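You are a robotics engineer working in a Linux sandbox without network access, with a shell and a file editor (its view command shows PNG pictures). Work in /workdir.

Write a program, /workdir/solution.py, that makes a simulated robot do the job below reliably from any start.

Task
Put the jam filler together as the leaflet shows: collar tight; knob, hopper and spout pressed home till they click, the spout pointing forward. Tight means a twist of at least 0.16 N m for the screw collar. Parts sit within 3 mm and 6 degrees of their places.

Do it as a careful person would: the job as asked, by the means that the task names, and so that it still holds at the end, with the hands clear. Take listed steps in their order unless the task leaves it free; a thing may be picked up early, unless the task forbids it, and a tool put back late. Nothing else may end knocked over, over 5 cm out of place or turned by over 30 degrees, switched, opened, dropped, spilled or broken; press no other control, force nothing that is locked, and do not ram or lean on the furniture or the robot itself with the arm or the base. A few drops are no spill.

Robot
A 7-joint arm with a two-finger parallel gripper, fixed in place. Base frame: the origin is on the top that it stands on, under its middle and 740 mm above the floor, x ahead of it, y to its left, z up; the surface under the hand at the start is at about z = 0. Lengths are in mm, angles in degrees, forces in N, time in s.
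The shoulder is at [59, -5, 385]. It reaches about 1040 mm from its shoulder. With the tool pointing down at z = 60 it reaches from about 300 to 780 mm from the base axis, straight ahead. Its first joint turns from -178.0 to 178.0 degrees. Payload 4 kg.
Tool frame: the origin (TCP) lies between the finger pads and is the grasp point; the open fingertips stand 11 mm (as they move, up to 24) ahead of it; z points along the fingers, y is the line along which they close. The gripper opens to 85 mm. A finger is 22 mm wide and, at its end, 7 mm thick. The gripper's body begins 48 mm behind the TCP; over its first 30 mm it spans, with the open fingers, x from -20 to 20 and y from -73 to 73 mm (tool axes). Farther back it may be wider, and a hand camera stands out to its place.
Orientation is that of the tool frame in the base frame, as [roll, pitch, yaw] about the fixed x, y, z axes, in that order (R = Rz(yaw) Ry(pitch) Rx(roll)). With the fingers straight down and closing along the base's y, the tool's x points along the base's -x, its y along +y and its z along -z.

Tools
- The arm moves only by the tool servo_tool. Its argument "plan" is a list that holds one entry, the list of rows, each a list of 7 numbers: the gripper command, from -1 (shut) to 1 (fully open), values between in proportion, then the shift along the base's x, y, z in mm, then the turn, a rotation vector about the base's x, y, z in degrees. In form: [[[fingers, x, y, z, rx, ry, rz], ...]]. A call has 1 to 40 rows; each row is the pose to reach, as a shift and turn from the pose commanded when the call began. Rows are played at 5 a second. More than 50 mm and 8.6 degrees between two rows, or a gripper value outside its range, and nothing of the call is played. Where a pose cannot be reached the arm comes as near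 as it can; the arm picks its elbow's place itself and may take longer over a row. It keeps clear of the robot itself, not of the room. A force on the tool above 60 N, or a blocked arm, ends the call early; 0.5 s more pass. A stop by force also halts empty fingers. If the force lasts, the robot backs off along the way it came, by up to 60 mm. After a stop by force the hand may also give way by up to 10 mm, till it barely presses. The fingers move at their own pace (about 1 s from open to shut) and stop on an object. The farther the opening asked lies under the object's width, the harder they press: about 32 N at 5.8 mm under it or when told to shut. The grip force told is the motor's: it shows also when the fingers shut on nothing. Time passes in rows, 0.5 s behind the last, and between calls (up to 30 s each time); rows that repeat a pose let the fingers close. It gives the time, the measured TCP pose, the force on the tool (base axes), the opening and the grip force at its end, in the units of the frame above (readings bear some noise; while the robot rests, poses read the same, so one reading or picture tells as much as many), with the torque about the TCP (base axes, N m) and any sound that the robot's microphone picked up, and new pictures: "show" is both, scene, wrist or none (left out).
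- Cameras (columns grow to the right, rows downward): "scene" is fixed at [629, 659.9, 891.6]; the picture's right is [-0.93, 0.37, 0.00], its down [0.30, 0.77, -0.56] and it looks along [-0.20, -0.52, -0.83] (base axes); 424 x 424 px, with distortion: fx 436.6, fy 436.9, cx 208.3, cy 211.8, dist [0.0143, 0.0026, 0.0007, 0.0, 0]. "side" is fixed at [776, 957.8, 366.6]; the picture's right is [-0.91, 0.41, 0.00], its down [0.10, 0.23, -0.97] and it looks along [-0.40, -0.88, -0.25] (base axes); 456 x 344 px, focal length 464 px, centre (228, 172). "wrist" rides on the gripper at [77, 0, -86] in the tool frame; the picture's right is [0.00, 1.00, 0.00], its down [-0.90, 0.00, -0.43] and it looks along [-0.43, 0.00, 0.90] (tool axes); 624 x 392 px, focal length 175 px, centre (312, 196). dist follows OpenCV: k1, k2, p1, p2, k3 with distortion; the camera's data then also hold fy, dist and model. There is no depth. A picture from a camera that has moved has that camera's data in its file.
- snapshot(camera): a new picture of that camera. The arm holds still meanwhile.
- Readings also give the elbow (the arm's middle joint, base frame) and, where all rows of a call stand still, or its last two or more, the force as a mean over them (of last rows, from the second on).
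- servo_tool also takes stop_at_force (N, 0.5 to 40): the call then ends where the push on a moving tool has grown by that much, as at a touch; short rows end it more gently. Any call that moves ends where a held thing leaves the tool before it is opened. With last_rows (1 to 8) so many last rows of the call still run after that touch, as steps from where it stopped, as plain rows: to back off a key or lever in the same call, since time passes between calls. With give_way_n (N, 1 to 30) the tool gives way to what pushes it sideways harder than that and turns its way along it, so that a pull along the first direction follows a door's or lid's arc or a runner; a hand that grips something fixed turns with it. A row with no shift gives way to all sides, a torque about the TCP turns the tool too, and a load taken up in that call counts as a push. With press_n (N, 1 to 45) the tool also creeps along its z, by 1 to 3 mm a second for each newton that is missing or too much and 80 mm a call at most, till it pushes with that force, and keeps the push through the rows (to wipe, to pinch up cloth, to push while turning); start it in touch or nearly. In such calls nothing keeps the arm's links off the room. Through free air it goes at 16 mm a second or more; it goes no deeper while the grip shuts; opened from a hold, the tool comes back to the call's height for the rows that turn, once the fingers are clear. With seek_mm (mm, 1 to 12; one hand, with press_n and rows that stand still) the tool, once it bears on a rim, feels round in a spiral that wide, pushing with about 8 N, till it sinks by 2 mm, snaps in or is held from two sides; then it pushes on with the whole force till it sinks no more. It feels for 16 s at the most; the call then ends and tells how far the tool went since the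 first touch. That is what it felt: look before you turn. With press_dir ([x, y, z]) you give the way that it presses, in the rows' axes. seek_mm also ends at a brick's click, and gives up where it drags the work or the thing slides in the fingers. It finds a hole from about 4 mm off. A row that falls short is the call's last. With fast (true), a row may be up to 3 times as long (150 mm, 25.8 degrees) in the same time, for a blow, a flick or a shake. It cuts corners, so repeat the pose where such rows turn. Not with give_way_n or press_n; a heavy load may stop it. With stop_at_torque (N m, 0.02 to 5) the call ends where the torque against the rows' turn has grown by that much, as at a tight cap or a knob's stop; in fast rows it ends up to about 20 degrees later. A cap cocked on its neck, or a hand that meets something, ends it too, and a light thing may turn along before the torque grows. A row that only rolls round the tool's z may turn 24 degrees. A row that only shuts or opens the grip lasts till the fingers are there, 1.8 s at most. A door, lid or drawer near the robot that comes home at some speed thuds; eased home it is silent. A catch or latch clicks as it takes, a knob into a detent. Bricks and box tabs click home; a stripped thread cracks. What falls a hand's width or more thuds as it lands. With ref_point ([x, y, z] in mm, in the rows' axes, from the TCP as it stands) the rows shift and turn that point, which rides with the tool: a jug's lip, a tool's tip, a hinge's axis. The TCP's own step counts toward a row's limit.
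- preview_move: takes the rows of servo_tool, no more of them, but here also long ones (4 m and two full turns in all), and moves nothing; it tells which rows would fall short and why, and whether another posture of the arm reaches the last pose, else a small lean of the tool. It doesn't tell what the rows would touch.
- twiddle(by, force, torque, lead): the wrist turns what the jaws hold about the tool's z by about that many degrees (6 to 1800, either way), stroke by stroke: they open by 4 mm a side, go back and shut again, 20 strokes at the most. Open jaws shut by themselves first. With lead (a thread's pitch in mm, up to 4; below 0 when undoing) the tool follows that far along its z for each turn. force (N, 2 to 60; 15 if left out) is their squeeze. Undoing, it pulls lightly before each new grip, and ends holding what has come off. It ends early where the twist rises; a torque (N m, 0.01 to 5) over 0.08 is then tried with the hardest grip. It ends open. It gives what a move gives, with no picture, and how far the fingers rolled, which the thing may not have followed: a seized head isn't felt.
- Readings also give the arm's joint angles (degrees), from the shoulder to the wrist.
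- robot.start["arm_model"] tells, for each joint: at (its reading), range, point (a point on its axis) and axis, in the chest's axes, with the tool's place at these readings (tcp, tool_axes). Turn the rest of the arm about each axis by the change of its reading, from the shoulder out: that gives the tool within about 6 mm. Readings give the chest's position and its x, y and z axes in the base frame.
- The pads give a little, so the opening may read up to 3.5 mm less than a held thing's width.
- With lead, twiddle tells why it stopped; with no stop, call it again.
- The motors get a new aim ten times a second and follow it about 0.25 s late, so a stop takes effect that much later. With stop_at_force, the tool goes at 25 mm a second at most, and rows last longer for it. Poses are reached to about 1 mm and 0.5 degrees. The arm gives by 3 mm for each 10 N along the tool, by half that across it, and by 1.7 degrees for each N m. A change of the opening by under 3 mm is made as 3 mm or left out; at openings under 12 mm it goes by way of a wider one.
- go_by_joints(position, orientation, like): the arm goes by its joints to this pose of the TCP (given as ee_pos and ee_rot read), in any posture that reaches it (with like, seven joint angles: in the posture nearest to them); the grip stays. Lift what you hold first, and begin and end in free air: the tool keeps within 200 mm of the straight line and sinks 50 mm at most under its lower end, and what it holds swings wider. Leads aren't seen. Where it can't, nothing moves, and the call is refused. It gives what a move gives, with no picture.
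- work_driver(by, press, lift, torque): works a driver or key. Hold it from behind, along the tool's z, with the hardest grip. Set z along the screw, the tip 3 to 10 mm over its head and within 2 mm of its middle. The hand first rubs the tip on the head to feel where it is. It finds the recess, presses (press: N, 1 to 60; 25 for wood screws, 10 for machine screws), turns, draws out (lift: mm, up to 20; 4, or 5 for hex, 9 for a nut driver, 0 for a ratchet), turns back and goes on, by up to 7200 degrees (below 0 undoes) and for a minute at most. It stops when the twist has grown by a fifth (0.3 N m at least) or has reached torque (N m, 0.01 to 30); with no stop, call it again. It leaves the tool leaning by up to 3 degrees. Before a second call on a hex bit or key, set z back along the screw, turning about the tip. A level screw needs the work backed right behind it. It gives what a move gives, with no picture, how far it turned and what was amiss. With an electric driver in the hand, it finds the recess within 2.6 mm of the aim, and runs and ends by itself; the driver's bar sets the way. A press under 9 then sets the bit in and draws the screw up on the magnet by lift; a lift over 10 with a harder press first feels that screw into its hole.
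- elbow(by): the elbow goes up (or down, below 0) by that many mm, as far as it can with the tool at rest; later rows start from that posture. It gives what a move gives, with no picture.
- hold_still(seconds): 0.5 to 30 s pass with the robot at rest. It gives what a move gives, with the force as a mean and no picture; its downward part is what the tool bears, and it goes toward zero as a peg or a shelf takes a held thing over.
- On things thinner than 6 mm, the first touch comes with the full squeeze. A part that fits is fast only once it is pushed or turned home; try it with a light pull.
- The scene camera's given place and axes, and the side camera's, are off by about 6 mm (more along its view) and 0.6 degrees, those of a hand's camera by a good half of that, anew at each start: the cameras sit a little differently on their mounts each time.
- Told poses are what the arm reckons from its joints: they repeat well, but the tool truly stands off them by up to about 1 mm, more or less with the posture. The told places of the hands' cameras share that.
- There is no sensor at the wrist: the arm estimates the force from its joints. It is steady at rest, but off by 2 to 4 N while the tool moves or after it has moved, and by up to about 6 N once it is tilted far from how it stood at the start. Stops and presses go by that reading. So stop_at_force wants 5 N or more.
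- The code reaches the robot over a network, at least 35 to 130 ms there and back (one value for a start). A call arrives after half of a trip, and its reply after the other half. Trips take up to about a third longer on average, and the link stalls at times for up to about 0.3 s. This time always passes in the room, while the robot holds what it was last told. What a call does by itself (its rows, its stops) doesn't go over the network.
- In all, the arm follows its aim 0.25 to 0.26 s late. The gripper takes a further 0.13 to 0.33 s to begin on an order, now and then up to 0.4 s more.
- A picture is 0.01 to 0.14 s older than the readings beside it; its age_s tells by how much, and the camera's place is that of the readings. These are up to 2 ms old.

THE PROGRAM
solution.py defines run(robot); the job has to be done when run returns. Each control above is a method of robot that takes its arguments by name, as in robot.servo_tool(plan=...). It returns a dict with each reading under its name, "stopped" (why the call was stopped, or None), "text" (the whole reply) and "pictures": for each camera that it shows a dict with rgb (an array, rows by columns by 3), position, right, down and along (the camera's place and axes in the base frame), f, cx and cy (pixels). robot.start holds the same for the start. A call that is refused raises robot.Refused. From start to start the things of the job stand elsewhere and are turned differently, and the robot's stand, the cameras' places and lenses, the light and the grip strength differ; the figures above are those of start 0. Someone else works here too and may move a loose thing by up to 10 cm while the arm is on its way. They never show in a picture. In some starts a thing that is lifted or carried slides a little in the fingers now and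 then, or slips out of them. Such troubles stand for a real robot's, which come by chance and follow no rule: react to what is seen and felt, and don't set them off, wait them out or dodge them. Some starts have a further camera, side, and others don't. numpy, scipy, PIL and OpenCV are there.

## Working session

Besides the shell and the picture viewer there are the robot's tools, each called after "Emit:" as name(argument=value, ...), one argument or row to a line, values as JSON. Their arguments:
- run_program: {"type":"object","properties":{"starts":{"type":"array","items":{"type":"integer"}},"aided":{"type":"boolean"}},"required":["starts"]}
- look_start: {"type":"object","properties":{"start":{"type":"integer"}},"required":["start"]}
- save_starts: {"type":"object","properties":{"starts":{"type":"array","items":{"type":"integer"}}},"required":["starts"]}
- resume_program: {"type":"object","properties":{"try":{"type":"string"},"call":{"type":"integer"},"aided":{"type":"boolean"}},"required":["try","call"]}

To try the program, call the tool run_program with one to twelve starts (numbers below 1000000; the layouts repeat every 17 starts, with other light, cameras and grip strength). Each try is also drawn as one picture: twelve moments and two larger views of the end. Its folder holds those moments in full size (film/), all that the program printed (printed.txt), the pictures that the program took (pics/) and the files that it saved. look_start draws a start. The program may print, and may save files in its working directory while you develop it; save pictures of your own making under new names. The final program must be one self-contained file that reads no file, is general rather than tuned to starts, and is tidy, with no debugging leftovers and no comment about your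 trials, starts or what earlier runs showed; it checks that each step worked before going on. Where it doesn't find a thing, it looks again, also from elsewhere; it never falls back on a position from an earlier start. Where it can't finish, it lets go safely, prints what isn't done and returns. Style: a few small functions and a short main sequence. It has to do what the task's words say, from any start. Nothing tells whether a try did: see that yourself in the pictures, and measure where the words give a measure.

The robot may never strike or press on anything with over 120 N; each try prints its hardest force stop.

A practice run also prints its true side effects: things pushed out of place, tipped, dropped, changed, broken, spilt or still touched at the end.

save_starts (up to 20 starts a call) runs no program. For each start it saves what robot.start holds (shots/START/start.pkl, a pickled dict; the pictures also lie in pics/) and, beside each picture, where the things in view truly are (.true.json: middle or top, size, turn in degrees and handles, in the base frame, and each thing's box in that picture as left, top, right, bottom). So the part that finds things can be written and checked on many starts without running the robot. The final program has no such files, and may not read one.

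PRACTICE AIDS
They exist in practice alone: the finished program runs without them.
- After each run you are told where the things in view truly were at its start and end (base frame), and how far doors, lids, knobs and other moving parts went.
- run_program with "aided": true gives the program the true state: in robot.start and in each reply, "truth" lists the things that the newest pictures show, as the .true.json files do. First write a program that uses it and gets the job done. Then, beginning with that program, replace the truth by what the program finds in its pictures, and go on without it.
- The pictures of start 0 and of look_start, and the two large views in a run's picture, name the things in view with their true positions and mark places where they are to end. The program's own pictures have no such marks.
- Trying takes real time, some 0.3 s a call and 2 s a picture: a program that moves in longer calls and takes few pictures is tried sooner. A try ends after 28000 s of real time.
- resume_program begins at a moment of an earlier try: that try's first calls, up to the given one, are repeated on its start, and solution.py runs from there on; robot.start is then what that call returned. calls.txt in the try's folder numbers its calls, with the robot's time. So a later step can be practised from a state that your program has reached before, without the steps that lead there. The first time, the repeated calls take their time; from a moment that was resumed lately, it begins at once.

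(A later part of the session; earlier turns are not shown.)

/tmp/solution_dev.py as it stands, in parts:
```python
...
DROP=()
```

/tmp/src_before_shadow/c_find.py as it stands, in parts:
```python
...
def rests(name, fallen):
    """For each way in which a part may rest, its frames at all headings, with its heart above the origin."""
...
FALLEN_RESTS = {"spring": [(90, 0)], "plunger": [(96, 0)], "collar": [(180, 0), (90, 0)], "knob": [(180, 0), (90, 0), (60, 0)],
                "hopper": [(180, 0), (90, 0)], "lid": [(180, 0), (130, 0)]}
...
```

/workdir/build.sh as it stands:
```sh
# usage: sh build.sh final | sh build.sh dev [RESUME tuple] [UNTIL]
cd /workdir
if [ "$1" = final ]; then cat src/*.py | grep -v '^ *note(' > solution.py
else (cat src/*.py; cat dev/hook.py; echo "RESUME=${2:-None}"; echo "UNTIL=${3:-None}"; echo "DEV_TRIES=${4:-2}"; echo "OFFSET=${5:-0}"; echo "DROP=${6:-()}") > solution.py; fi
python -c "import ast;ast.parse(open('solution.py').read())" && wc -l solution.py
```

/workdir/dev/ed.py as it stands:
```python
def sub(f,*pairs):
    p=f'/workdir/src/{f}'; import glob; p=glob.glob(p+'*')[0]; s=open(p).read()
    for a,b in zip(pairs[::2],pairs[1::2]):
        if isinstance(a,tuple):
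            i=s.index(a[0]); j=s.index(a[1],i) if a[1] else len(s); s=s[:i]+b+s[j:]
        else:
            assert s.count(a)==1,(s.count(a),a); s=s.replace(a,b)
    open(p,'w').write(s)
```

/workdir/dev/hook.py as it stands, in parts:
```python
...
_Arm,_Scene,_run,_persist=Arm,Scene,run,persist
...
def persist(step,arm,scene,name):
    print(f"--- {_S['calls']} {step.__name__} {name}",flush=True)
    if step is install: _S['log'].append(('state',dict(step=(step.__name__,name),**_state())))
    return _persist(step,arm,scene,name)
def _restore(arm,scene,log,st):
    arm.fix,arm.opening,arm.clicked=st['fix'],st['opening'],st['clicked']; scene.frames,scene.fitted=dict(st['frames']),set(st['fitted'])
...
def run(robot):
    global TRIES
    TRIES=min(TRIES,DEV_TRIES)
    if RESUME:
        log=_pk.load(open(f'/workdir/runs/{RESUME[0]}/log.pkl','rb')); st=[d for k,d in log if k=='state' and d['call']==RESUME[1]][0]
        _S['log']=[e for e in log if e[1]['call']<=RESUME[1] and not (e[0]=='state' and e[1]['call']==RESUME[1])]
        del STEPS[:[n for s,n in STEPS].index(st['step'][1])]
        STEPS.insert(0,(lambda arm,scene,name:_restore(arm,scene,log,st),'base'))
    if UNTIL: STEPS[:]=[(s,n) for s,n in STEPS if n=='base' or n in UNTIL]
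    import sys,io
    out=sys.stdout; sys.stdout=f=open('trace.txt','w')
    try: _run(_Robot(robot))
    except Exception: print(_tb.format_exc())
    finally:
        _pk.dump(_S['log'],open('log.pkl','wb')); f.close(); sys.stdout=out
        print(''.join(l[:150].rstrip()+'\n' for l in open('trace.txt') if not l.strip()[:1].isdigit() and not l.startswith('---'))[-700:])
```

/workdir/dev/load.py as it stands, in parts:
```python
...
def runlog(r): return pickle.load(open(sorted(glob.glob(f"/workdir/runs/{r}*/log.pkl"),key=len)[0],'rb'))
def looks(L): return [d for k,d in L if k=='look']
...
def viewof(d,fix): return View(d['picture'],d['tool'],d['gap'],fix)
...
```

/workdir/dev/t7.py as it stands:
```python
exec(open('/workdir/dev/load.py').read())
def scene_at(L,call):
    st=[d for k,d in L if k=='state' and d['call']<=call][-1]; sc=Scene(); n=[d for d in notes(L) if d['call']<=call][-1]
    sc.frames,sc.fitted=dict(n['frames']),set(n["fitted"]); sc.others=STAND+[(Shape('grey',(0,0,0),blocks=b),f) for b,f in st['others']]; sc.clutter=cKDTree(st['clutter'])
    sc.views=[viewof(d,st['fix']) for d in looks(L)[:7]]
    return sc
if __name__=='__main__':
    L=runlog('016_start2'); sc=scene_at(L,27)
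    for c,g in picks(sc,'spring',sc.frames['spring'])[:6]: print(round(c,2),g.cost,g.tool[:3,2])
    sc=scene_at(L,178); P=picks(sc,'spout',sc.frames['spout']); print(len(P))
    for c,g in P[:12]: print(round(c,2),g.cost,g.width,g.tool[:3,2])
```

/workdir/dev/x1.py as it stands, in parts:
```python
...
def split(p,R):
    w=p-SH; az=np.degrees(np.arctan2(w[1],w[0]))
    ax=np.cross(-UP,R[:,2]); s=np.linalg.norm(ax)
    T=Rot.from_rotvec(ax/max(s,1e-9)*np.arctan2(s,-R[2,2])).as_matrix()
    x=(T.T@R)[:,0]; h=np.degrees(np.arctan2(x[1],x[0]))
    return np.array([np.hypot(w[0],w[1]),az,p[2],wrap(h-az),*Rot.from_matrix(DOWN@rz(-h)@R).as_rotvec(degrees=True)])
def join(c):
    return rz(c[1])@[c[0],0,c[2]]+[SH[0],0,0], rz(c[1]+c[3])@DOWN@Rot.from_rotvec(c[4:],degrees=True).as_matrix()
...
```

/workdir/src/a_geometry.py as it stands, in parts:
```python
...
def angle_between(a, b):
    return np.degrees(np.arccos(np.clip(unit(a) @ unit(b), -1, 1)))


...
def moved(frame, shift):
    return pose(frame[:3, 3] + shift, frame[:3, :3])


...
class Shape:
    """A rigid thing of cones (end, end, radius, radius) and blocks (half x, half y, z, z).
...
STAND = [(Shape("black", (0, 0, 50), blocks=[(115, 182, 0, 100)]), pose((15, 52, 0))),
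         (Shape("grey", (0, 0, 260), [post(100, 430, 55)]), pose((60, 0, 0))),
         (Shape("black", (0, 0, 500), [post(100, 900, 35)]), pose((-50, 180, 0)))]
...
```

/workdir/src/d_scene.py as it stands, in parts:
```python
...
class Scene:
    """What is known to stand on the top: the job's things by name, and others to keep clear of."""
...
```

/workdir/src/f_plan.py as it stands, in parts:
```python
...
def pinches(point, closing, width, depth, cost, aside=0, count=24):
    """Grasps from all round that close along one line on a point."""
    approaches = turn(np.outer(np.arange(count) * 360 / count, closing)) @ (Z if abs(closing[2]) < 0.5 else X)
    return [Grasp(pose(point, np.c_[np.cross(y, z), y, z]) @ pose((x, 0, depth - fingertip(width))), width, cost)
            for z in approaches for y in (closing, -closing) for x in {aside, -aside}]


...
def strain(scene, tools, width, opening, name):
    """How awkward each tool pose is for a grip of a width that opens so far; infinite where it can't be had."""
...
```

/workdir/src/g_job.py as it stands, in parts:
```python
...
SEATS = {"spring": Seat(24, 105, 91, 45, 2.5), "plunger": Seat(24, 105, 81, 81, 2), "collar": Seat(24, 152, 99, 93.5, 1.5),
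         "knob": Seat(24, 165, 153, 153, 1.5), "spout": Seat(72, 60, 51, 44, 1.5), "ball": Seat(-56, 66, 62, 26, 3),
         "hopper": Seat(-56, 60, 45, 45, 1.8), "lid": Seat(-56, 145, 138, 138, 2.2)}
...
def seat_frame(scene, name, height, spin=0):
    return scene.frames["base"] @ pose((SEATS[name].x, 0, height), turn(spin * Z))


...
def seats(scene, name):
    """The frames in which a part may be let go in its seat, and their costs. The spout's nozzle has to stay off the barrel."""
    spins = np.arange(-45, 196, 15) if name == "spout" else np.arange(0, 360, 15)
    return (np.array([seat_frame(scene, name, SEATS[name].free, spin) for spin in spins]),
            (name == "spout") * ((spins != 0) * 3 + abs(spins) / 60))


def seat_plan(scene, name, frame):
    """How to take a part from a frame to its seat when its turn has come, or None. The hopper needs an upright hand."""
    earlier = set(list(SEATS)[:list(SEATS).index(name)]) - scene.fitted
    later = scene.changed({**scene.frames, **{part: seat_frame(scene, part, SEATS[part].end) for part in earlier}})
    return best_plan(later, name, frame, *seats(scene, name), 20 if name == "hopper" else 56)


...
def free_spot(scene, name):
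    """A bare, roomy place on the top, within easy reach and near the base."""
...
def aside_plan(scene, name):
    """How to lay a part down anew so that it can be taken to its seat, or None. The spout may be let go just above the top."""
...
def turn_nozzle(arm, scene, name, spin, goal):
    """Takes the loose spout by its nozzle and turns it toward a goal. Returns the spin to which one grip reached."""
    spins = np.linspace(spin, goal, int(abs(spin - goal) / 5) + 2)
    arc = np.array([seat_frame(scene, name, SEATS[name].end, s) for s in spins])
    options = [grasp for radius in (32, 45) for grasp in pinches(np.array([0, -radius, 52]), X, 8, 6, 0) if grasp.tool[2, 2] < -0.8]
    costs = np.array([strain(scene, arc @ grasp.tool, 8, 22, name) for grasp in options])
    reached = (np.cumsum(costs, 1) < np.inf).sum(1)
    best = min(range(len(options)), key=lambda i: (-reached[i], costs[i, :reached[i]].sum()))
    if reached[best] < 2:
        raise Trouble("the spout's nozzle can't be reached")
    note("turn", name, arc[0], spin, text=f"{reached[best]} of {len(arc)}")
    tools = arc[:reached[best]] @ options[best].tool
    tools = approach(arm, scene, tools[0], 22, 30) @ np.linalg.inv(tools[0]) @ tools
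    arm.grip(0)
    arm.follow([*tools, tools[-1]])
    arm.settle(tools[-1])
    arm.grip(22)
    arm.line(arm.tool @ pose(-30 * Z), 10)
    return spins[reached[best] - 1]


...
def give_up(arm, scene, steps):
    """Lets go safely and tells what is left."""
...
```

Emit:
run_program(
  starts=[20,13,18,29,26,24],
  aided=true,
)

```text
start 20: the program ran to its end; ended at 643 s after 257 calls; force stops 0; side effects: none; picture: runs/028_start20/film.png
truly, at the start (base frame, mm): jam filler base middle [321.0, -352.0, 53.0], turned -177.0 degrees; spring middle [287.0, -238.0, 18.0], turned 162.0 degrees; plunger middle [127.0, -281.0, 42.0], turned -139.0 degrees; valve ball middle [568.0, -302.0, 9.0], turned -67.0 degrees; hopper lid middle [391.0, -195.0, 17.0], turned 171.0 degrees; screw collar middle [183.0, -173.0, 9.0], turned -147.0 degrees; red plunger knob middle [271.0, -141.0, 14.0], turned 4.0 degrees; spout middle [318.0, -440.0, 12.0], turned -91.0 degrees; jam hopper middle [505.0, -390.0, 60.0], turned 0.0 degrees; leaflet middle [318.0, -586.0, 133.0], turned -179.0 degrees; gingerbread chimney middle [20.0, -330.0, 20.0], turned 180.0 degrees; window gable middle [-95.0, -448.0, 62.0], turned 180.0 degrees; door gable middle [-95.0, -406.0, 62.0], turned 180.0 degrees; gingerbread wall middle [-95.0, -364.0, 40.0], turned 180.0 degrees; biscuit rack middle [-95.0, -385.0, 10.0], turned 180.0 degrees; gingerbread wall middle [-95.0, -322.0, 40.0], turned 180.0 degrees
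truly, at the end (base frame, mm): jam filler base middle [321.0, -352.0, 53.0], turned -177.0 degrees; spring middle [297.0, -354.0, 63.0], turned 153.0 degrees; plunger middle [297.0, -354.0, 123.0], turned -131.0 degrees; valve ball middle [568.0, -302.0, 9.0], turned -67.0 degrees; hopper lid middle [391.0, -195.0, 17.0], turned 171.0 degrees; screw collar middle [296.0, -353.0, 102.0], turned -145.0 degrees; red plunger knob middle [297.0, -354.0, 167.0], turned -3.0 degrees; spout middle [261.0, -332.0, 74.0], turned 153.0 degrees; jam hopper middle [505.0, -390.0, 60.0], turned 0.0 degrees; gingerbread chimney middle [20.0, -330.0, 20.0], turned 180.0 degrees; leaflet middle [318.0, -586.0, 133.0], turned -179.0 degrees; door gable middle [-95.0, -406.0, 62.0], turned 180.0 degrees; gingerbread wall middle [-95.0, -364.0, 40.0], turned 180.0 degrees; gingerbread wall middle [-95.0, -322.0, 40.0], turned 180.0 degrees; window gable middle [-95.0, -448.0, 62.0], turned 180.0 degrees; gingerbread roof middle [-16.0, -215.0, 10.0], turned 180.0 degrees
collar: the collar isn't where it was
spout: the spout's nozzle can't be reached
spout: the spout's nozzle can't be reached
spout: the spout's nozzle can't be reached
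spout: the spout's nozzle can't be reached
spout: the spout's nozzle can't be reached
spout: the spout's nozzle can't be reached
spout: the spout's nozzle can't be reached
spout: the spout's nozzle can't be reached
spout: the spout's nozzle can't be reached
spout: the spout's nozzle can't be reached
Not done: install spout, install ball, install hopper, install lid

start 13: the program ran to its end; ended at 993 s after 405 calls; force stops 0; side effects: none; picture: runs/028_start13/film.png
truly, at the start (base frame, mm): jam filler base middle [315.0, 483.0, 53.0], turned -88.0 degrees; spring middle [425.0, 390.0, 18.0], turned -97.0 degrees; plunger middle [437.0, 441.0, 42.0], turned 144.0 degrees; valve ball middle [134.0, 656.0, 9.0], turned 82.0 degrees; hopper lid middle [156.0, 409.0, 17.0], turned 28.0 degrees; screw collar middle [179.0, 287.0, 9.0], turned -150.0 degrees; red plunger knob middle [344.0, 272.0, 14.0], turned -49.0 degrees; spout middle [393.0, 733.0, -13.0], turned 171.0 degrees; jam hopper middle [390.0, 655.0, 60.0], turned 90.0 degrees; window gable middle [448.0, 55.0, 62.0], turned -90.0 degrees; door gable middle [406.0, 55.0, 62.0], turned -90.0 degrees; leaflet middle [575.0, 456.0, 133.0], turned -90.0 degrees; gingerbread chimney middle [330.0, 170.0, 20.0], turned -90.0 degrees; gingerbread wall middle [364.0, 55.0, 40.0], turned -90.0 degrees; gingerbread wall middle [322.0, 55.0, 40.0], turned -90.0 degrees; biscuit rack middle [385.0, 55.0, 10.0], turned -90.0 degrees
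truly, at the end (base frame, mm): jam filler base middle [315.0, 483.0, 53.0], turned -88.0 degrees; spring middle [315.0, 457.0, 63.0], turned -104.0 degrees; plunger middle [315.0, 458.0, 123.0], turned 148.0 degrees; hopper lid middle [313.0, 538.0, 155.0], turned 26.0 degrees; screw collar middle [315.0, 458.0, 102.0], turned -142.0 degrees; red plunger knob middle [315.0, 458.0, 167.0], turned -46.0 degrees; spout middle [291.0, 408.0, 74.0], turned -85.0 degrees; jam hopper middle [313.0, 538.0, 95.0], turned -105.0 degrees; leaflet middle [575.0, 456.0, 133.0], turned -90.0 degrees; parts holder middle [315.0, 654.0, 13.0], turned -90.0 degrees; gingerbread chimney middle [330.0, 170.0, 20.0], turned -90.0 degrees
The jam filler is put together.

start 18: the program ran to its end; ended at 845 s after 369 calls; force stops 0; side effects: none; picture: runs/028_start18/film.png
truly, at the start (base frame, mm): jam filler base middle [322.0, 559.0, 53.0], turned -91.0 degrees; spring middle [174.0, 517.0, 18.0], turned -69.0 degrees; plunger middle [416.0, 418.0, 42.0], turned -174.0 degrees; valve ball middle [270.0, 847.0, 9.0], turned -32.0 degrees; hopper lid middle [91.0, 672.0, 17.0], turned -10.0 degrees; screw collar middle [196.0, 424.0, 9.0], turned -17.0 degrees; red plunger knob middle [322.0, 370.0, 14.0], turned -33.0 degrees; spout middle [211.0, 731.0, 13.0], turned -114.0 degrees; jam hopper middle [362.0, 739.0, 60.0], turned 79.0 degrees; door gable middle [406.0, 155.0, 62.0], turned -90.0 degrees; gingerbread chimney middle [330.0, 270.0, 20.0], turned -90.0 degrees; gingerbread wall middle [322.0, 155.0, 40.0], turned -90.0 degrees; gingerbread wall middle [364.0, 155.0, 40.0], turned -90.0 degrees; window gable middle [448.0, 155.0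, 62.0], turned -90.0 degrees; biscuit rack middle [385.0, 155.0, 10.0], turned -90.0 degrees; gingerbread roof middle [215.0, 234.0, 10.0], turned -90.0 degrees
truly, at the end (base frame, mm): jam filler base middle [322.0, 559.0, 53.0], turned -91.0 degrees; spring middle [321.0, 533.0, 63.0], turned -63.0 degrees; plunger middle [322.0, 534.0, 123.0], turned -169.0 degrees; valve ball middle [322.0, 613.0, 35.0], turned -107.0 degrees; hopper lid middle [322.0, 615.0, 155.0], turned -9.0 degrees; screw collar middle [322.0, 534.0, 102.0], turned -27.0 degrees; red plunger knob middle [322.0, 534.0, 167.0], turned -28.0 degrees; spout middle [295.0, 487.0, 74.0], turned -91.0 degrees; jam hopper middle [323.0, 614.0, 95.0], turned 94.0 degrees; leaflet middle [578.0, 493.0, 133.0], turned -90.0 degrees; parts holder middle [287.0, 754.0, 13.0], turned -100.0 degrees; gingerbread chimney middle [330.0, 270.0, 20.0], turned -90.0 degrees; gingerbread roof middle [215.0, 234.0, 10.0], turned -90.0 degrees
The jam filler is put together.

start 29: the program ran to its end; ended at 971 s after 398 calls; force stops 0; side effects: none; picture: runs/028_start29/film.png
truly, at the start (base frame, mm): jam filler base middle [298.0, 623.0, 53.0], turned -87.0 degrees; spring middle [140.0, 492.0, 18.0], turned -38.0 degrees; plunger middle [235.0, 460.0, 42.0], turned -55.0 degrees; valve ball middle [122.0, 729.0, 9.0], turned 85.0 degrees; hopper lid middle [83.0, 593.0, 17.0], turned 120.0 degrees; screw collar middle [299.0, 434.0, 9.0], turned 12.0 degrees; red plunger knob middle [382.0, 465.0, 14.0], turned -58.0 degrees; spout middle [131.0, 815.0, 11.0], turned 175.0 degrees; jam hopper middle [275.0, 792.0, 60.0], turned 174.0 degrees; window gable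 middle [398.0, 205.0, 62.0], turned -90.0 degrees; door gable middle [356.0, 205.0, 62.0], turned -90.0 degrees; gingerbread wall middle [314.0, 205.0, 40.0], turned -90.0 degrees; gingerbread chimney middle [280.0, 320.0, 20.0], turned -90.0 degrees; biscuit rack middle [335.0, 205.0, 10.0], turned -90.0 degrees; gingerbread wall middle [272.0, 205.0, 40.0], turned -90.0 degrees; leaflet middle [537.0, 574.0, 133.0], turned -91.0 degrees
truly, at the end (base frame, mm): jam filler base middle [298.0, 623.0, 53.0], turned -87.0 degrees; spring middle [298.0, 598.0, 63.0], turned -39.0 degrees; plunger middle [299.0, 598.0, 123.0], turned -54.0 degrees; valve ball middle [294.0, 678.0, 35.0], turned -23.0 degrees; hopper lid middle [295.0, 679.0, 155.0], turned 128.0 degrees; screw collar middle [299.0, 598.0, 102.0], turned 21.0 degrees; red plunger knob middle [299.0, 598.0, 167.0], turned -55.0 degrees; spout middle [275.0, 550.0, 74.0], turned -89.0 degrees; jam hopper middle [296.0, 678.0, 95.0], turned 89.0 degrees; leaflet middle [537.0, 574.0, 133.0], turned -91.0 degrees; parts holder middle [253.0, 817.0, 13.0], turned -89.0 degrees; gingerbread chimney middle [280.0, 320.0, 20.0], turned -90.0 degrees; gingerbread roof middle [165.0, 284.0, 10.0], turned -90.0 degrees
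spout: the fingers closed to 41.2 mm on the spout
spout: the spout left the fingers
The jam filler is put together.

start 26: the program ran to its end; ended at 837 s after 362 calls; force stops 0; side effects: none; picture: runs/028_start26/film.png
truly, at the start (base frame, mm): jam filler base middle [586.0, -377.0, 53.0], turned 165.0 degrees; spring middle [372.0, -447.0, 18.0], turned 97.0 degrees; plunger middle [425.0, -189.0, 42.0], turned -94.0 degrees; valve ball middle [535.0, -257.0, 9.0], turned 176.0 degrees; hopper lid middle [652.0, -159.0, 17.0], turned -84.0 degrees; screw collar middle [535.0, -146.0, 9.0], turned -47.0 degrees; red plunger knob middle [395.0, -249.0, 14.0], turned -35.0 degrees; spout middle [738.0, -147.0, 8.0], turned -152.0 degrees; jam hopper middle [796.0, -269.0, 60.0], turned -77.0 degrees; door gable middle [155.0, -406.0, 62.0], turned 180.0 degrees; window gable middle [155.0, -448.0, 62.0], turned 180.0 degrees; gingerbread wall middle [155.0, -364.0, 40.0], turned 180.0 degrees; gingerbread wall middle [155.0, -322.0, 40.0], turned 180.0 degrees; biscuit rack middle [155.0, -385.0, 10.0], turned 180.0 degrees; gingerbread chimney middle [270.0, -330.0, 20.0], turned 180.0 degrees; leaflet middle [-85.0, -584.0, 133.0], turned 180.0 degrees
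truly, at the end (base frame, mm): jam filler base middle [586.0, -377.0, 53.0], turned 165.0 degrees; plunger middle [562.0, -371.0, 123.0], turned -90.0 degrees; valve ball middle [641.0, -390.0, 35.0], turned 174.0 degrees; hopper lid middle [640.0, -392.0, 155.0], turned -89.0 degrees; screw collar middle [562.0, -371.0, 102.0], turned -42.0 degrees; red plunger knob middle [562.0, -371.0, 167.0], turned -40.0 degrees; spout middle [523.0, -334.0, 74.0], turned 164.0 degrees; jam hopper middle [640.0, -391.0, 95.0], turned -149.0 degrees; leaflet middle [539.0, -584.0, 133.0], turned -180.0 degrees; parts holder middle [773.0, -251.0, 13.0], turned -169.0 degrees; gingerbread chimney middle [270.0, -330.0, 20.0], turned 180.0 degrees
The jam filler is put together.

start 24: the program ran to its end; ended at 820 s after 347 calls; force stops 0; side effects: none; picture: runs/028_start24/film.png
truly, at the start (base frame, mm): jam filler base middle [265.0, -650.0, 53.0], turned 140.0 degrees; spring middle [317.0, -556.0, 18.0], turned -67.0 degrees; plunger middle [145.0, -674.0, 42.0], turned -42.0 degrees; valve ball middle [263.0, -466.0, 9.0], turned -48.0 degrees; hopper lid middle [492.0, -501.0, 17.0], turned -146.0 degrees; screw collar middle [30.0, -565.0, 9.0], turned 136.0 degrees; red plunger knob middle [433.0, -604.0, 14.0], turned 144.0 degrees; spout middle [347.0, -433.0, 7.0], turned -46.0 degrees; jam hopper middle [394.0, -814.0, 50.0], turned 100.0 degrees
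truly, at the end (base frame, mm): jam filler base middle [265.0, -650.0, 53.0], turned 140.0 degrees; spring middle [246.0, -634.0, 63.0], turned -65.0 degrees; plunger middle [247.0, -634.0, 123.0], turned -49.0 degrees; valve ball middle [308.0, -685.0, 35.0], turned 4.0 degrees; hopper lid middle [307.0, -686.0, 155.0], turned -138.0 degrees; screw collar middle [246.0, -634.0, 102.0], turned 136.0 degrees; red plunger knob middle [247.0, -634.0, 167.0], turned 147.0 degrees; spout middle [227.0, -582.0, 74.0], turned 140.0 degrees; jam hopper middle [307.0, -686.0, 95.0], turned -159.0 degrees; parts holder middle [382.0, -756.0, 13.0], turned 135.0 degrees; leaflet middle [37.0, -791.0, 133.0], turned 135.0 degrees; gingerbread chimney middle [28.0, -424.0, 20.0], turned 135.0 degrees
The jam filler is put together.
```

```bash
cd /workdir; sed -n '/lay_out/,/install spring/p;/install spout/,$p' runs/028_start20/trace.txt | cut -c1-150 | head -30; sed -n '/lay_out/,/install spring/p;/install spout/,/install ball/p' runs/028_start29/trace.txt | cut -c1-150; cat > dev/t28.py <<'E'
# from which spins can the nozzle be turned?
exec(open('/workdir/dev/t7.py').read().split("if __name__")[0])
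for r in sys.argv[1:]:
    L=runlog(r); st=[d for k,d in L if k=='state'][0]; sc=Scene(); sc.frames=dict(st['frames']); sc.others=STAND+[(Shape('grey',(0,0,0),blocks=b),f) for b,f in st['others']]; sc.clutter=cKDTree(st['clutter'])
    for n in list(SEATS)[:4]: sc.frames[n]=seat_frame(sc,n,SEATS[n].end); sc.fitted.add(n)
    spins=np.arange(-60,211,15); arc=np.array([seat_frame(sc,'spout',44,s) for s in spins])
    for radii,lim in (((32,45),-.8),((32,45,56),-.8),((32,45,56),-.6)):
        options=[g for radius in radii for g in pinches(np.array([0,-radius,52]),X,8,6,0) if g.tool[2,2]<lim]
        c=np.array([strain(sc,arc@g.tool,8,22,'spout') for g in options]).min(0)
        print(r,radii,lim,' '.join(f"{s}:{x:.0f}" for s,x in zip(spins,c)))
E
python dev/t28.py 028_start20 028_start13 028_start24 028_start26 027_start22
```

```text
--- 23 lay_out spout
 29 309s close spout 0.15 err [0.4 0.7 0.2] tilt 108/109 yaw 5.5 
 29 370s aside spout 31.28  width 14 rank 3.25 z 0.2
 32 386s hover spout 0.33 err [0.4 0.6 0.2] tilt 108/109 yaw 5.7 d [ 0.  -0.1  0. ] 
--- 44 install spring
--- 205 install spout
211 864s close spout 0.26 err [-1.1  1.1  0.1] tilt 89/90 yaw 6.9 
211 865s plan spout 20.65  tilt 53 width 23 rank 5.6000000000000005
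214 876s hover spout 0.41 err [-1.4  1.4  0.1] tilt 89/90 yaw 7.1 d [-0.4  0.2  0. ] 
224 891s held spout 0.30 err [-0.   2.  -0.7] tilt 0/2 yaw 1.2 d [-1.   0.2 -0.2] 22.8
224 892s refit base 0.25 err [-0.2  0.3  0.3] tilt 0/0 yaw 0.5 sight 0.43
226 895s held spout 0.31 err [ 0.1  1.4 -0.9] tilt 0/1 yaw 1.0 d [-0.1 -0.2 -0.2] 22.8
226 896s refit base 0.35 err [-0.2 -0.   0.3] tilt 0/0 yaw 0.5 sight 0.43
231 903s lower spout -5.77  False [-0.   0.4] [1.3, -0.5, 1.1]
237 916s refit base 0.40 err [-0.2  0.1  0.2] tilt 0/0 yaw 0.5 sight 0.84
237 917s seated spout 0.34 err [-1.4  0.7 -0. ] tilt 2/4 yaw 0.6 d [0.1 0.2 0.3] paint 0.59
spout: the spout's nozzle can't be reached
spout: the spout's nozzle can't be reached
spout: the spout's nozzle can't be reached
spout: the spout's nozzle can't be reached
spout: the spout's nozzle can't be reached
spout: the spout's nozzle can't be reached
spout: the spout's nozzle can't be reached
spout: the spout's nozzle can't be reached
spout: the spout's nozzle can't be reached
spout: the spout's nozzle can't be reached
Not done: install spout, install ball, install hopper, install lid
--- 23 lay_out spout
 29 299s close spout 0.25 err [-2.1  1.   0.1] tilt 82/81 yaw -1.4 
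 29 368s aside spout 29.10  width 58 rank 7.0 z 0.0
 32 384s hover spout 0.33 err [-1.3  0.8  0.1] tilt 82/81 yaw -2.5 d [ 0.8 -0.3  0. ] 
spout: the fingers closed to 41.2 mm on the spout
 46 420s close spout 0.23 err [-1.5 -0.1 -0.9] tilt 82/80 yaw -6.4 
 46 449s aside spout 27.40  width 23 rank 3.6000000000000005 z 0.0
 49 468s hover spout 0.32 err [-1.4 -0.2 -0.9] tilt 82/80 yaw -6.8 d [ 0.1 -0.1  0. ] 
 57      * [] stopped in row 4: the held thing left the tool; the commanded pose is now the measured one [112.7, 800.3, 58.8] 0.0
spout: the spout left the fingers
 65 505s close spout 0.20 err [-1.3  0.5  1.5] tilt 92/90 yaw -15.0 
 65 536s aside spout 24.31  width 14 rank 3.25 z 0.0
 68 552s hover spout 0.32 err [-1.  -0.   1.5] tilt 92/90 yaw -14.5 d [ 0.3 -0.6  0. ] 
--- 77 install spring
--- 228 install spout
234 992s close spout 0.16 err [-0.1 -0.5 -1.7] tilt 90/90 yaw -0.2 
234 993s plan spout 16.17  tilt 53 width 23 rank 5.4
237 1005s hover spout 0.28 err [ 1.1 -0.5 -1.7] tilt 90/90 yaw -0.5 d [ 1.2 -0.   0. ] 
247 1026s held spout 0.29 err [-1.2 -0.7 -1.4] tilt 0/1 yaw 0.4 d [ 0.1 -2.5 -0.5] 22.8
247 1027s refit base 0.23 err [-0.1 -0.4 -0.4] tilt 0/0 yaw -0.3 sight 0.41
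249 1031s held spout 0.32 err [-0.9 -0.7 -1.4] tilt 0/0 yaw 1.3 d [-0.1 -0.3 -0.1] 22.8
249 1032s refit base 0.34 err [-0.2 -0.2 -0.4] tilt 0/0 yaw -0.3 sight 0.41
254 1040s lower spout 6.97  True [ 0.4 -0.1] [1.0, 1.3, -0.1]
259 1047s lower spout -5.13  False [0.7 1. ] [0.8, 0.2, 1.7]
265 1062s refit base 0.35 err [-0.1 -0.2 -0.5] tilt 0/0 yaw -0.3 sight 0.86
265 1063s seated spout 0.27 err [-0.7  0.1 -1.5] tilt 3/4 yaw 1.4 d [-0.9 -0.4 -0.5] paint 0.41
268 1069s refit base 0.39 err [-0.1 -0.4 -0.5] tilt 0/0 yaw -0.3 sight 0.50
274      * ['heard: snap'] None [300.5, 550.3, 122.9] 0.0
274 1080s push spout 24.00  True [-1.5, -6.5, 23.4] [ -1.7   4.2 -11. ]
279 1093s refit base 0.36 err [ 0.  -0.3 -0.5] tilt 0/0 yaw -0.3 sight 0.72
279 1093s seated spout 0.27 err [-0.4 -1.3 -1.5] tilt 2/0 yaw 1.5 d [ 0.3 -0.6 -0.5] paint 0.35
--- 279 install ball
028_start20 (32, 45) -0.8 -60:inf -45:inf -30:inf -15:5 0:4 15:3 30:4 45:4 60:3 75:2 90:2 105:2 120:2 135:3 150:2 165:3 180:3 195:4 210:inf
028_start20 (32, 45, 56) -0.8 -60:inf -45:inf -30:5 -15:4 0:3 15:3 30:4 45:4 60:3 75:2 90:2 105:2 120:2 135:2 150:2 165:2 180:2 195:3 210:6
028_start20 (32, 45, 56) -0.6 -60:inf -45:inf -30:5 -15:4 0:3 15:3 30:4 45:4 60:3 75:2 90:2 105:2 120:2 135:2 150:2 165:2 180:2 195:3 210:6
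028_start13 (32, 45) -0.8 -60:inf -45:inf -30:inf -15:4 0:3 15:3 30:3 45:3 60:3 75:3 90:3 105:3 120:2 135:2 150:2 165:2 180:3 195:4 210:inf
028_start13 (32, 45, 56) -0.8 -60:inf -45:inf -30:4 -15:3 0:3 15:3 30:3 45:3 60:3 75:3 90:3 105:2 120:2 135:2 150:2 165:2 180:2 195:3 210:5
028_start13 (32, 45, 56) -0.6 -60:inf -45:inf -30:4 -15:3 0:3 15:3 30:3 45:3 60:3 75:3 90:3 105:2 120:2 135:2 150:2 165:2 180:2 195:3 210:5
028_start24 (32, 45) -0.8 -60:inf -45:inf -30:inf -15:4 0:3 15:3 30:3 45:3 60:3 75:3 90:3 105:3 120:2 135:2 150:2 165:3 180:4 195:inf 210:inf
028_start24 (32, 45, 56) -0.8 -60:inf -45:inf -30:5 -15:3 0:3 15:3 30:3 45:3 60:3 75:3 90:2 105:2 120:2 135:2 150:2 165:2 180:3 195:5 210:inf
028_start24 (32, 45, 56) -0.6 -60:inf -45:inf -30:5 -15:3 0:3 15:3 30:3 45:3 60:3 75:3 90:2 105:2 120:2 135:2 150:2 165:2 180:3 195:5 210:inf
028_start26 (32, 45) -0.8 -60:inf -45:inf -30:inf -15:4 0:3 15:3 30:3 45:3 60:3 75:3 90:3 105:3 120:3 135:2 150:2 165:2 180:3 195:5 210:inf
028_start26 (32, 45, 56) -0.8 -60:inf -45:inf -30:5 -15:3 0:3 15:3 30:3 45:3 60:3 75:3 90:3 105:3 120:2 135:2 150:2 165:2 180:2 195:3 210:6
028_start26 (32, 45, 56) -0.6 -60:inf -45:inf -30:5 -15:3 0:3 15:3 30:3 45:3 60:3 75:3 90:3 105:3 120:2 135:2 150:2 165:2 180:2 195:3 210:6
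027_start22 (32, 45) -0.8 -60:inf -45:inf -30:inf -15:4 0:3 15:2 30:2 45:2 60:2 75:2 90:2 105:2 120:2 135:2 150:2 165:3 180:3 195:4 210:inf
027_start22 (32, 45, 56) -0.8 -60:inf -45:inf -30:4 -15:3 0:2 15:2 30:2 45:2 60:2 75:2 90:1 105:2 120:2 135:2 150:2 165:2 180:3 195:3 210:5
027_start22 (32, 45, 56) -0.6 -60:inf -45:inf -30:4 -15:3 0:2 15:2 30:2 45:2 60:2 75:2 90:1 105:2 120:2 135:2 150:2 165:2 180:3 195:3 210:5
```

```bash
cd /workdir && python - <<'E'
exec(open('/workdir/dev/ed.py').read())
sub('g_','np.arange(-45, 196, 15) if name == "spout"','np.arange(-15, 181, 15) if name == "spout"',
'for radius in (32, 45) for grasp in pinches(np.array([0, -radius, 52]), X, 8, 6, 0) if grasp.tool[2, 2] < -0.8]',
'for radius, cost in ((32, 0), (45, 0), (56, 5))\n               for grasp in pinches(np.array([0, -radius, 52]), X, 8, 6, cost) if grasp.tool[2, 2] < -0.8]',
'strain(scene, arc @ grasp.tool, 8, 22, name) for grasp','strain(scene, arc @ grasp.tool, 8, 22, name) + grasp.cost for grasp')
E
cat > dev/t29.py <<'E'
# plans for fallen parts on a free spot
exec(open('/workdir/dev/t7.py').read().split("if __name__")[0])
for r in sys.argv[1:]:
    L=runlog(r); st=[d for k,d in L if k=='state'][0]; sc=Scene(); sc.frames=dict(st['frames']); sc.others=STAND+[(Shape('grey',(0,0,0),blocks=b),f) for b,f in st['others']]; sc.clutter=cKDTree(st['clutter'])
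    sc.views=[viewof(d,st['fix']) for d in looks(L)[:7]]
    for name in SEATS:
        if name not in('spout','ball'):
            spot=free_spot(sc,name)
            for (tilt,_),way in zip(FALLEN_RESTS[name],rests(name,True)[1:]):
                out=f"{r} {name} {tilt}:"
                for F in way[::8]:
                    sc.frames[name]=moved(F,spot); o=''
                    for _ in range(3):
                        d=seat_plan(sc,name,sc.frames[name]); a=None if d and d.cost<25 else aside_plan(sc,name)
                        if d and (not a or d.cost<a.cost+5): o+=f"seat{d.cost:.0f}w{d.grasp.width:.0f}"; break
                        if not a: o+='NONE'; break
                        o+=f"aside{a.cost:.0f}w{a.grasp.width:.0f}t{angle_between(a.goal[:3,2],Z):.0f}>"; sc.frames[name]=a.goal
                    out+=' '+o
                print(out,flush=True)
        sc.frames[name]=seat_frame(sc,name,SEATS[name].end); sc.fitted.add(name)
E
export OMP_NUM_THREADS=1 OPENBLAS_NUM_THREADS=1; (timeout 570 python dev/t29.py 028_start20 > /tmp/a.txt 2>&1 & timeout 570 python dev/t29.py 028_start29 > /tmp/b.txt 2>&1; wait); cat /tmp/a.txt /tmp/b.txt
```

```text
028_start20 spring 90: aside14w23t90>seat11w23 seat11w23 seat11w23 seat12w23
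028_start20 plunger 96: aside15w10t96>seat11w10 seat11w10 seat11w10 seat13w10
028_start20 collar 180: aside20w49t90>seat10w49
028_start20 collar 90: aside14w49t90>seat11w49 seat11w49 seat10w49 seat11w49
028_start20 knob 180: aside19w38t90>seat9w38
028_start20 knob 90: aside12w38t60>seat7w38 seat10w38 seat9w38 seat12w38
028_start20 knob 60: seat8w38 seat7w38 seat7w38 seat7w38
028_start20 hopper 180: NONE
028_start20 hopper 90: aside15w5t0>seat3w5 NONE NONE NONE
028_start20 lid 180: NONE
028_start20 lid 130: NONE NONE NONE NONE
028_start29 spring 90: aside14w23t90>seat11w23 aside14w23t90>seat11w23 seat12w23 seat12w23
028_start29 plunger 96: aside15w10t96>seat11w10 aside15w10t96>seat11w10 aside15w10t96>seat11w10 seat13w10
028_start29 collar 180: aside20w49t90>seat10w49
028_start29 collar 90: seat10w49 seat15w49 seat15w49 seat11w49
028_start29 knob 180: aside19w38t90>seat9w38
028_start29 knob 90: seat9w38 seat21w38 seat12w38 seat10w38
028_start29 knob 60: seat7w38 seat7w38 seat7w38 seat7w38
028_start29 hopper 180: NONE
028_start29 hopper 90: aside14w5t0>seat4w5 aside18w5t0>seat3w5 aside14w5t0>seat4w5 aside17w5t0>seat4w5
028_start29 lid 180: NONE
028_start29 lid 130: NONE NONE NONE NONE
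```

```bash
cd /workdir && python - <<'E'
s=open('dev/hook.py').read()
s=s.replace("    return _persist(step,arm,scene,name)\n","    ok=_persist(step,arm,scene,name)\n    if not ok and DROP: print('FAILED',name); give_up(arm,scene,[]); return True\n    return ok\n")
s=s.replace("[-700:])","[-500:])")
open('dev/hook.py','w').write(s)
E
sh build.sh dev None None 4 0 "('spring','collar','ball','hopper','lid')"
```

```text
1675 solution.py
```

Emit:
run_program(
  starts=[19,23,25,28],
  aided=true,
)

```text
start 19: the program ran to its end; ended at 2217 s after 501 calls; force stops 0; side effects: none; picture: runs/029_start19/film.png
truly, at the start (base frame, mm): jam filler base middle [512.0, 37.0, 53.0], turned -133.0 degrees; spring middle [399.0, 178.0, 18.0], turned -157.0 degrees; plunger middle [340.0, -16.0, 42.0], turned -50.0 degrees; valve ball middle [430.0, -96.0, 9.0], turned 115.0 degrees; hopper lid middle [470.0, 218.0, 17.0], turned 45.0 degrees; screw collar middle [373.0, 107.0, 9.0], turned 21.0 degrees; red plunger knob middle [318.0, -84.0, 14.0], turned 166.0 degrees; spout middle [509.0, 317.0, 7.0], turned -57.0 degrees; jam hopper middle [696.0, 136.0, 60.0], turned 45.0 degrees; parts holder middle [643.0, 188.0, 13.0], turned -135.0 degrees; leaflet middle [626.0, -175.0, 133.0], turned -135.0 degrees
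truly, at the end (base frame, mm): jam filler base middle [512.0, 37.0, 53.0], turned -133.0 degrees; spring middle [495.0, 20.0, 63.0], turned -163.0 degrees; plunger middle [495.0, 19.0, 123.0], turned -143.0 degrees; valve ball middle [243.0, -301.0, 23.0], turned 173.0 degrees; hopper lid middle [470.0, 218.0, 17.0], turned 45.0 degrees; screw collar middle [496.0, 19.0, 114.0], turned 134.0 degrees; red plunger knob middle [495.0, 19.0, 167.0], turned 171.0 degrees; spout middle [444.0, 3.0, 74.0], turned -137.0 degrees; jam hopper middle [696.0, 136.0, 60.0], turned 45.0 degrees; leaflet middle [211.0, -614.0, 133.0], turned -135.0 degrees; gingerbread man middle [-83.0, -603.0, 44.0], turned -135.0 degrees; iced cake board middle [25.0, -428.0, 11.0], turned -135.0 degrees; biscuit rack middle [-83.0, -603.0, 10.0], turned -135.0 degrees; window gable middle [285.0, -349.0, 62.0], turned -135.0 degrees; door gable middle [255.0, -319.0, 62.0], turned -135.0 degrees; gingerbread fence middle [-142.0, -544.0, 29.0], turned -135.0 degrees
ILED collar
Not done:
DROPPED ball from [464. -64. 121.]
ball: the ball left the fingers
ball: there is no clear way
ball: there is no clear way
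ball: there is no clear way
FAILED ball
Not done:
hopper: there is no clear way
hopper: there is no clear way
hopper: there is no clear way
hopper: there is no clear way
FAILED hopper
Not done:
lid: there is no clear way
lid: there is no clear way
lid: there is no clear way
lid: there is no clear way
FAILED lid
Not done:
The jam filler is put together.

start 23: the program ran to its end; ended at 1799 s after 869 calls; force stops 0; side effects: none; picture: runs/029_start23/film.png
truly, at the start (base frame, mm): jam filler base middle [483.0, 23.0, 53.0], turned -138.0 degrees; spring middle [621.0, -8.0, 18.0], turned -15.0 degrees; plunger middle [320.0, -1.0, 42.0], turned 174.0 degrees; valve ball middle [474.0, 180.0, 9.0], turned 25.0 degrees; hopper lid middle [361.0, 236.0, 17.0], turned 112.0 degrees; screw collar middle [387.0, 97.0, 9.0], turned -168.0 degrees; red plunger knob middle [323.0, -129.0, 14.0], turned 118.0 degrees; spout middle [584.0, 320.0, 7.0], turned -63.0 degrees; jam hopper middle [689.0, 115.0, 60.0], turned 44.0 degrees; leaflet middle [661.0, -158.0, 133.0], turned -134.0 degrees; window gable middle [285.0, -349.0, 62.0], turned -135.0 degrees; door gable middle [255.0, -319.0, 62.0], turned -135.0 degrees; gingerbread chimney middle [283.0, -184.0, 20.0], turned -135.0 degrees; gingerbread wall middle [226.0, -289.0, 40.0], turned -135.0 degrees; biscuit rack middle [240.0, -304.0, 10.0], turned -135.0 degrees; gingerbread wall middle [196.0, -260.0, 40.0], turned -135.0 degrees
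truly, at the end (base frame, mm): jam filler base middle [483.0, 23.0, 53.0], turned -138.0 degrees; spring middle [466.0, 6.0, 63.0], turned -59.0 degrees; plunger middle [465.0, 5.0, 123.0], turned -179.0 degrees; valve ball middle [524.0, 62.0, 35.0], turned -150.0 degrees; hopper lid middle [524.0, 60.0, 155.0], turned 104.0 degrees; screw collar middle [465.0, 6.0, 102.0], turned 81.0 degrees; red plunger knob middle [465.0, 5.0, 167.0], turned 115.0 degrees; spout middle [412.0, -7.0, 74.0], turned -138.0 degrees; jam hopper middle [524.0, 60.0, 95.0], turned 83.0 degrees; parts holder middle [637.0, 169.0, 13.0], turned -136.0 degrees; leaflet middle [661.0, -158.0, 133.0], turned -134.0 degrees; gingerbread chimney middle [283.0, -184.0, 20.0], turned -135.0 degrees
DROPPED spring from [551.   0. 160.]
spring: the spring left the fingers
DROPPED collar from [423.  65. 207.]
collar: the collar left the fingers
collar: the collar doesn't go in
DROPPED ball from [507. 118. 121.]
ball: the ball left the fingers
DROPPED hopper from [659. 103. 115.]
hopper: the hopper left the fingers
hopper: the hopper wasn't found
hopper: the hopper wasn't found
DROPPED lid from [411. 205. 200.]
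lid: the lid left the fingers
The jam filler is put together.

start 25: the program ran to its end; ended at 1833 s after 897 calls; force stops 0; side effects: none; picture: runs/029_start25/film.png
truly, at the start (base frame, mm): jam filler base middle [365.0, 541.0, 53.0], turned -114.0 degrees; spring middle [237.0, 372.0, 18.0], turned 62.0 degrees; plunger middle [239.0, 624.0, 42.0], turned 95.0 degrees; valve ball middle [143.0, 789.0, 9.0], turned 79.0 degrees; hopper lid middle [88.0, 673.0, 17.0], turned 66.0 degrees; screw collar middle [222.0, 521.0, 9.0], turned -15.0 degrees; red plunger knob middle [116.0, 407.0, 14.0], turned -119.0 degrees; spout middle [128.0, 514.0, 7.0], turned -85.0 degrees; jam hopper middle [342.0, 744.0, 60.0], turned -135.0 degrees
truly, at the end (base frame, mm): jam filler base middle [365.0, 541.0, 53.0], turned -114.0 degrees; spring middle [355.0, 517.0, 63.0], turned -44.0 degrees; plunger middle [355.0, 518.0, 123.0], turned 92.0 degrees; valve ball middle [388.0, 591.0, 35.0], turned 125.0 degrees; hopper lid middle [388.0, 590.0, 78.0], turned 54.0 degrees; screw collar middle [355.0, 518.0, 102.0], turned -10.0 degrees; red plunger knob middle [355.0, 518.0, 167.0], turned -117.0 degrees; spout middle [311.0, 484.0, 74.0], turned -113.0 degrees; jam hopper middle [233.0, 370.0, 38.0], turned -64.0 degrees; leaflet middle [583.0, 513.0, 133.0], turned -91.0 degrees; gingerbread chimney middle [330.0, 270.0, 20.0], turned -90.0 degrees; parts holder middle [352.0, 732.0, 13.0], turned -93.0 degrees; gingerbread roof middle [215.0, 234.0, 10.0], turned -90.0 degrees
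ngers
ball: the fingers closed to 0.0 mm on the ball
ball: the fingers closed to 0.0 mm on the ball
DROPPED hopper from [264. 421. 115.]
hopper: the hopper left the fingers
hopper: the hopper wasn't found
hopper: the hopper wasn't found
hopper: the hopper wasn't found
FAILED hopper
Not done:
DROPPED lid from [253. 645. 199.]
lid: the lid left the fingers
lid: the lid doesn't sit in its place
lid: the lid wasn't found
lid: the lid wasn't found
FAILED lid
Not done:
The jam filler is put together.

start 28: the program ran to its end; ended at 1728 s after 865 calls; force stops 0; side effects: filler hopper on the floor; picture: runs/029_start28/film.png
truly, at the start (base frame, mm): jam filler base middle [520.0, 29.0, 53.0], turned -136.0 degrees; spring middle [347.0, -24.0, 18.0], turned 107.0 degrees; plunger middle [376.0, -111.0, 42.0], turned 92.0 degrees; valve ball middle [578.0, -45.0, 9.0], turned 138.0 degrees; hopper lid middle [402.0, 188.0, 17.0], turned 170.0 degrees; screw collar middle [232.0, 66.0, 9.0], turned 82.0 degrees; red plunger knob middle [441.0, -131.0, 14.0], turned 136.0 degrees; spout middle [538.0, 322.0, 7.0], turned -17.0 degrees; jam hopper middle [699.0, 120.0, 60.0], turned 57.0 degrees; parts holder middle [636.0, 161.0, 13.0], turned -123.0 degrees; leaflet middle [664.0, -160.0, 133.0], turned -136.0 degrees
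truly, at the end (base frame, mm): jam filler base middle [520.0, 29.0, 53.0], turned -136.0 degrees; spring middle [501.0, 12.0, 63.0], turned 147.0 degrees; plunger middle [502.0, 12.0, 123.0], turned 117.0 degrees; hopper lid middle [560.0, 68.0, 78.0], turned 176.0 degrees; screw collar middle [502.0, 12.0, 102.0], turned 71.0 degrees; red plunger knob middle [502.0, 12.0, 167.0], turned 142.0 degrees; spout middle [449.0, -3.0, 74.0], turned -136.0 degrees; jam hopper middle [1106.0, 726.0, -702.0], turned 152.0 degrees; parts holder middle [636.0, 161.0, 13.0], turned -123.0 degrees; leaflet middle [664.0, -160.0, 133.0], turned -136.0 degrees; gingerbread chimney middle [283.0, -184.0, 20.0], turned -135.0 degrees; gingerbread roof middle [176.0, -128.0, 10.0], turned -135.0 degrees
D collar from [337.  65. 206.]
collar: the collar left the fingers
DROPPED ball from [580. -21. 121.]
ball: the ball left the fingers
DROPPED hopper from [655. 102. 114.]
hopper: the hopper left the fingers
hopper: the hopper wasn't found
hopper: the hopper wasn't found
hopper: the hopper wasn't found
FAILED hopper
Not done:
lid: the lid left the fingers
lid: the lid doesn't sit in its place
lid: the lid wasn't found
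lid: the lid wasn't found
FAILED lid
Not done:
The jam filler is put together.
```

```bash
cd /workdir; f(){ grep -v 's refit\|s push\|s twiddle' runs/029_start$1/trace.txt | sed -n "$2" | cut -c1-130; }; f 19 '/install spring/,/install knob/p'; f 19 '/install ball/,/install hopper/p'
```

```text
--- 29 install spring
 33 259s close spring 0.17 err [0.8 0.5 0. ] tilt 0/0 
 33 260s plan spring 3.67  tilt 0 width 22.7 rank 0.0
 36 265s hover spring 0.27 err [0.8 0.3 0. ] tilt 0/0 d [-0.  -0.2  0. ] 
 43      * ['heard: thud'] None [428.9, 145.2, 206.0] 35.3
DROPPED spring from [429. 145. 159.]
spring: the spring left the fingers
 50 288s close spring 0.13 err [2.2 2.3 0. ] tilt 0/0 
 50 289s plan spring 3.61  tilt 0 width 22.7 rank 0.0
 53 294s hover spring 0.29 err [1.6 0.6 0. ] tilt 0/0 d [-0.6 -1.7  0. ] 
 61 305s held spring 0.28 err [ 2.2  1.5 -5.9] tilt 1/1 d [ 0.1  0.  -5.8] 23.6
 63 309s held spring 0.38 err [ 2.1  1.8 -2.3] tilt 4/2 d [-0.8  0.1  3.9] 23.6
 68 315s lower spring -6.62  False [ 0.3 -0.7] [-1.6, -0.2, 3.8]
 72 322s seated spring 0.28 err [4.3 0.2 0.2] tilt 0/0 d [ 2.4 -1.   0.2] paint 0.00
--- 72 install plunger
 76 331s close plunger 0.29 err [-0.  0.  0.] tilt 0/0 
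 76 332s plan plunger 4.85  tilt 0 width 10 rank 0.0
 79 337s hover plunger 0.34 err [0.7 0.4 0. ] tilt 0/0 d [0.7 0.3 0. ] 
 89 350s held plunger 0.25 err [-0.1  0.6 -0.2] tilt 0/0 d [ 0.2  0.1 -0. ] 9.9
 91 354s held plunger 0.33 err [0.3 0.8 0.2] tilt 0/0 d [ 0.2  0.1 -0. ] 9.9
 96 363s lower plunger 0.02  True [ 0.5 -0.8] [-1.6, -0.7, 3.7]
102 375s seated plunger 0.26 err [0.6 0.4 0.5] tilt 0/0 d [-0.3 -0.9  0.5] paint 0.95
--- 102 install collar
106 385s close collar 0.50 err [ 1.3  0.9 -0.5] tilt 0/0 
106 386s plan collar 7.95  tilt 0 width 48.8 rank 0.5
109 393s hover collar 0.49 err [ 0.6  1.5 -0.5] tilt 0/0 d [-0.7  0.5  0. ] 
119      * ['heard: thud'] None [426.2, 80.1, 235.4] 60.8
DROPPED collar from [426.  80. 207.]
collar: the collar left the fingers
126 420s close collar 0.40 err [ 0.3  0.3 -0.5] tilt 180/180 
126 424s aside collar 21.51  width 48.8 rank 1.0 z -0.2
129 431s hover collar 0.39 err [ 0.2  0.4 -0.5] tilt 180/180 d [-0.2  0.1  0. ] 
142 461s close collar 0.34 err [ 0.2  1.  -0.1] tilt 90/90 
142 461s plan collar 11.12  tilt 45 width 48.8 rank 0.0
145 466s hover collar 0.47 err [ 0.5  0.9 -0.1] tilt 90/90 d [ 0.2 -0.   0. ] 
155 485s held collar 0.45 err [ 0.5  0.1 -0.8] tilt 0/179 d [-0.  0. -0.] 47.1
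157 489s held collar 0.48 err [-0.2  0.4 -1.1] tilt 0/179 d [ 0.   0.  -0.1] 47.1
162 501s lower collar 5.29  True [0.5 0.3] [-1.6, 0.0, 3.7]
168 514s seated collar 0.42 err [ 0.4  0.4 -1.2] tilt 0/180 d [0.5 0.1 0.8] paint 0.95
204 969s seated collar 0.42 err [ 0.   0.3 -0.9] tilt 0/180 d [-0.9  0.2  0. ] paint 0.95
collar: the collar isn't tight
253 1477s seated collar 0.40 err [ 0.3  0.3 -1.4] tilt 0/180 d [-0.6  0.1 -0.5] paint 0.95
collar: the collar isn't tight
302 2027s seated collar 0.40 err [ 0.3  0.1 -1.1] tilt 0/180 d [-0.6 -0.  -0.2] paint 0.95
collar: the collar isn't tight
FAILED collar
Not done: 
--- 315 install knob
--- 423 install ball
427 2283s close ball 0.41 err [0.6 0.3 0. ] tilt 0/0 
427 2284s plan ball 5.22  tilt 0 width 18 rank 0.5
430 2288s hover ball 0.47 err [0.5 0.3 0. ] tilt 0/0 d [-0. -0.  0.] 
440      * ['heard: thud'] None [464.6, -63.8, 149.8] 30.0
DROPPED ball from [464. -64. 121.]
ball: the ball left the fingers
447 2315s close ball 0.00 err [211.1 230.8 -14. ] tilt 0/118 
447 2315s wider ball 0.00 err [211.1 230.8 -14. ] tilt 0/118 
447 2316s wider ball 0.00 err [211.4 230.9 -14.7] tilt 4/118 anyhow
461 2340s survey ball 0.00 err [103.4 -98.8 -14. ] tilt 0/118 
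475 2366s survey ball 0.28 err [  52.4 -218.6  -14. ] tilt 0/118 
479 2380s close ball 0.00 err [  33.3 -232.9  -14. ] tilt 0/118 
479 2380s wider ball 0.00 err [  33.3 -232.9  -14. ] tilt 0/118 
479 2381s wider ball 0.00 err [  32.5 -234.4  -14.1] tilt 8/118 anyhow
ball: there is no clear way
ball: there is no clear way
ball: there is no clear way
FAILED ball
Not done: 
--- 485 install hopper
```

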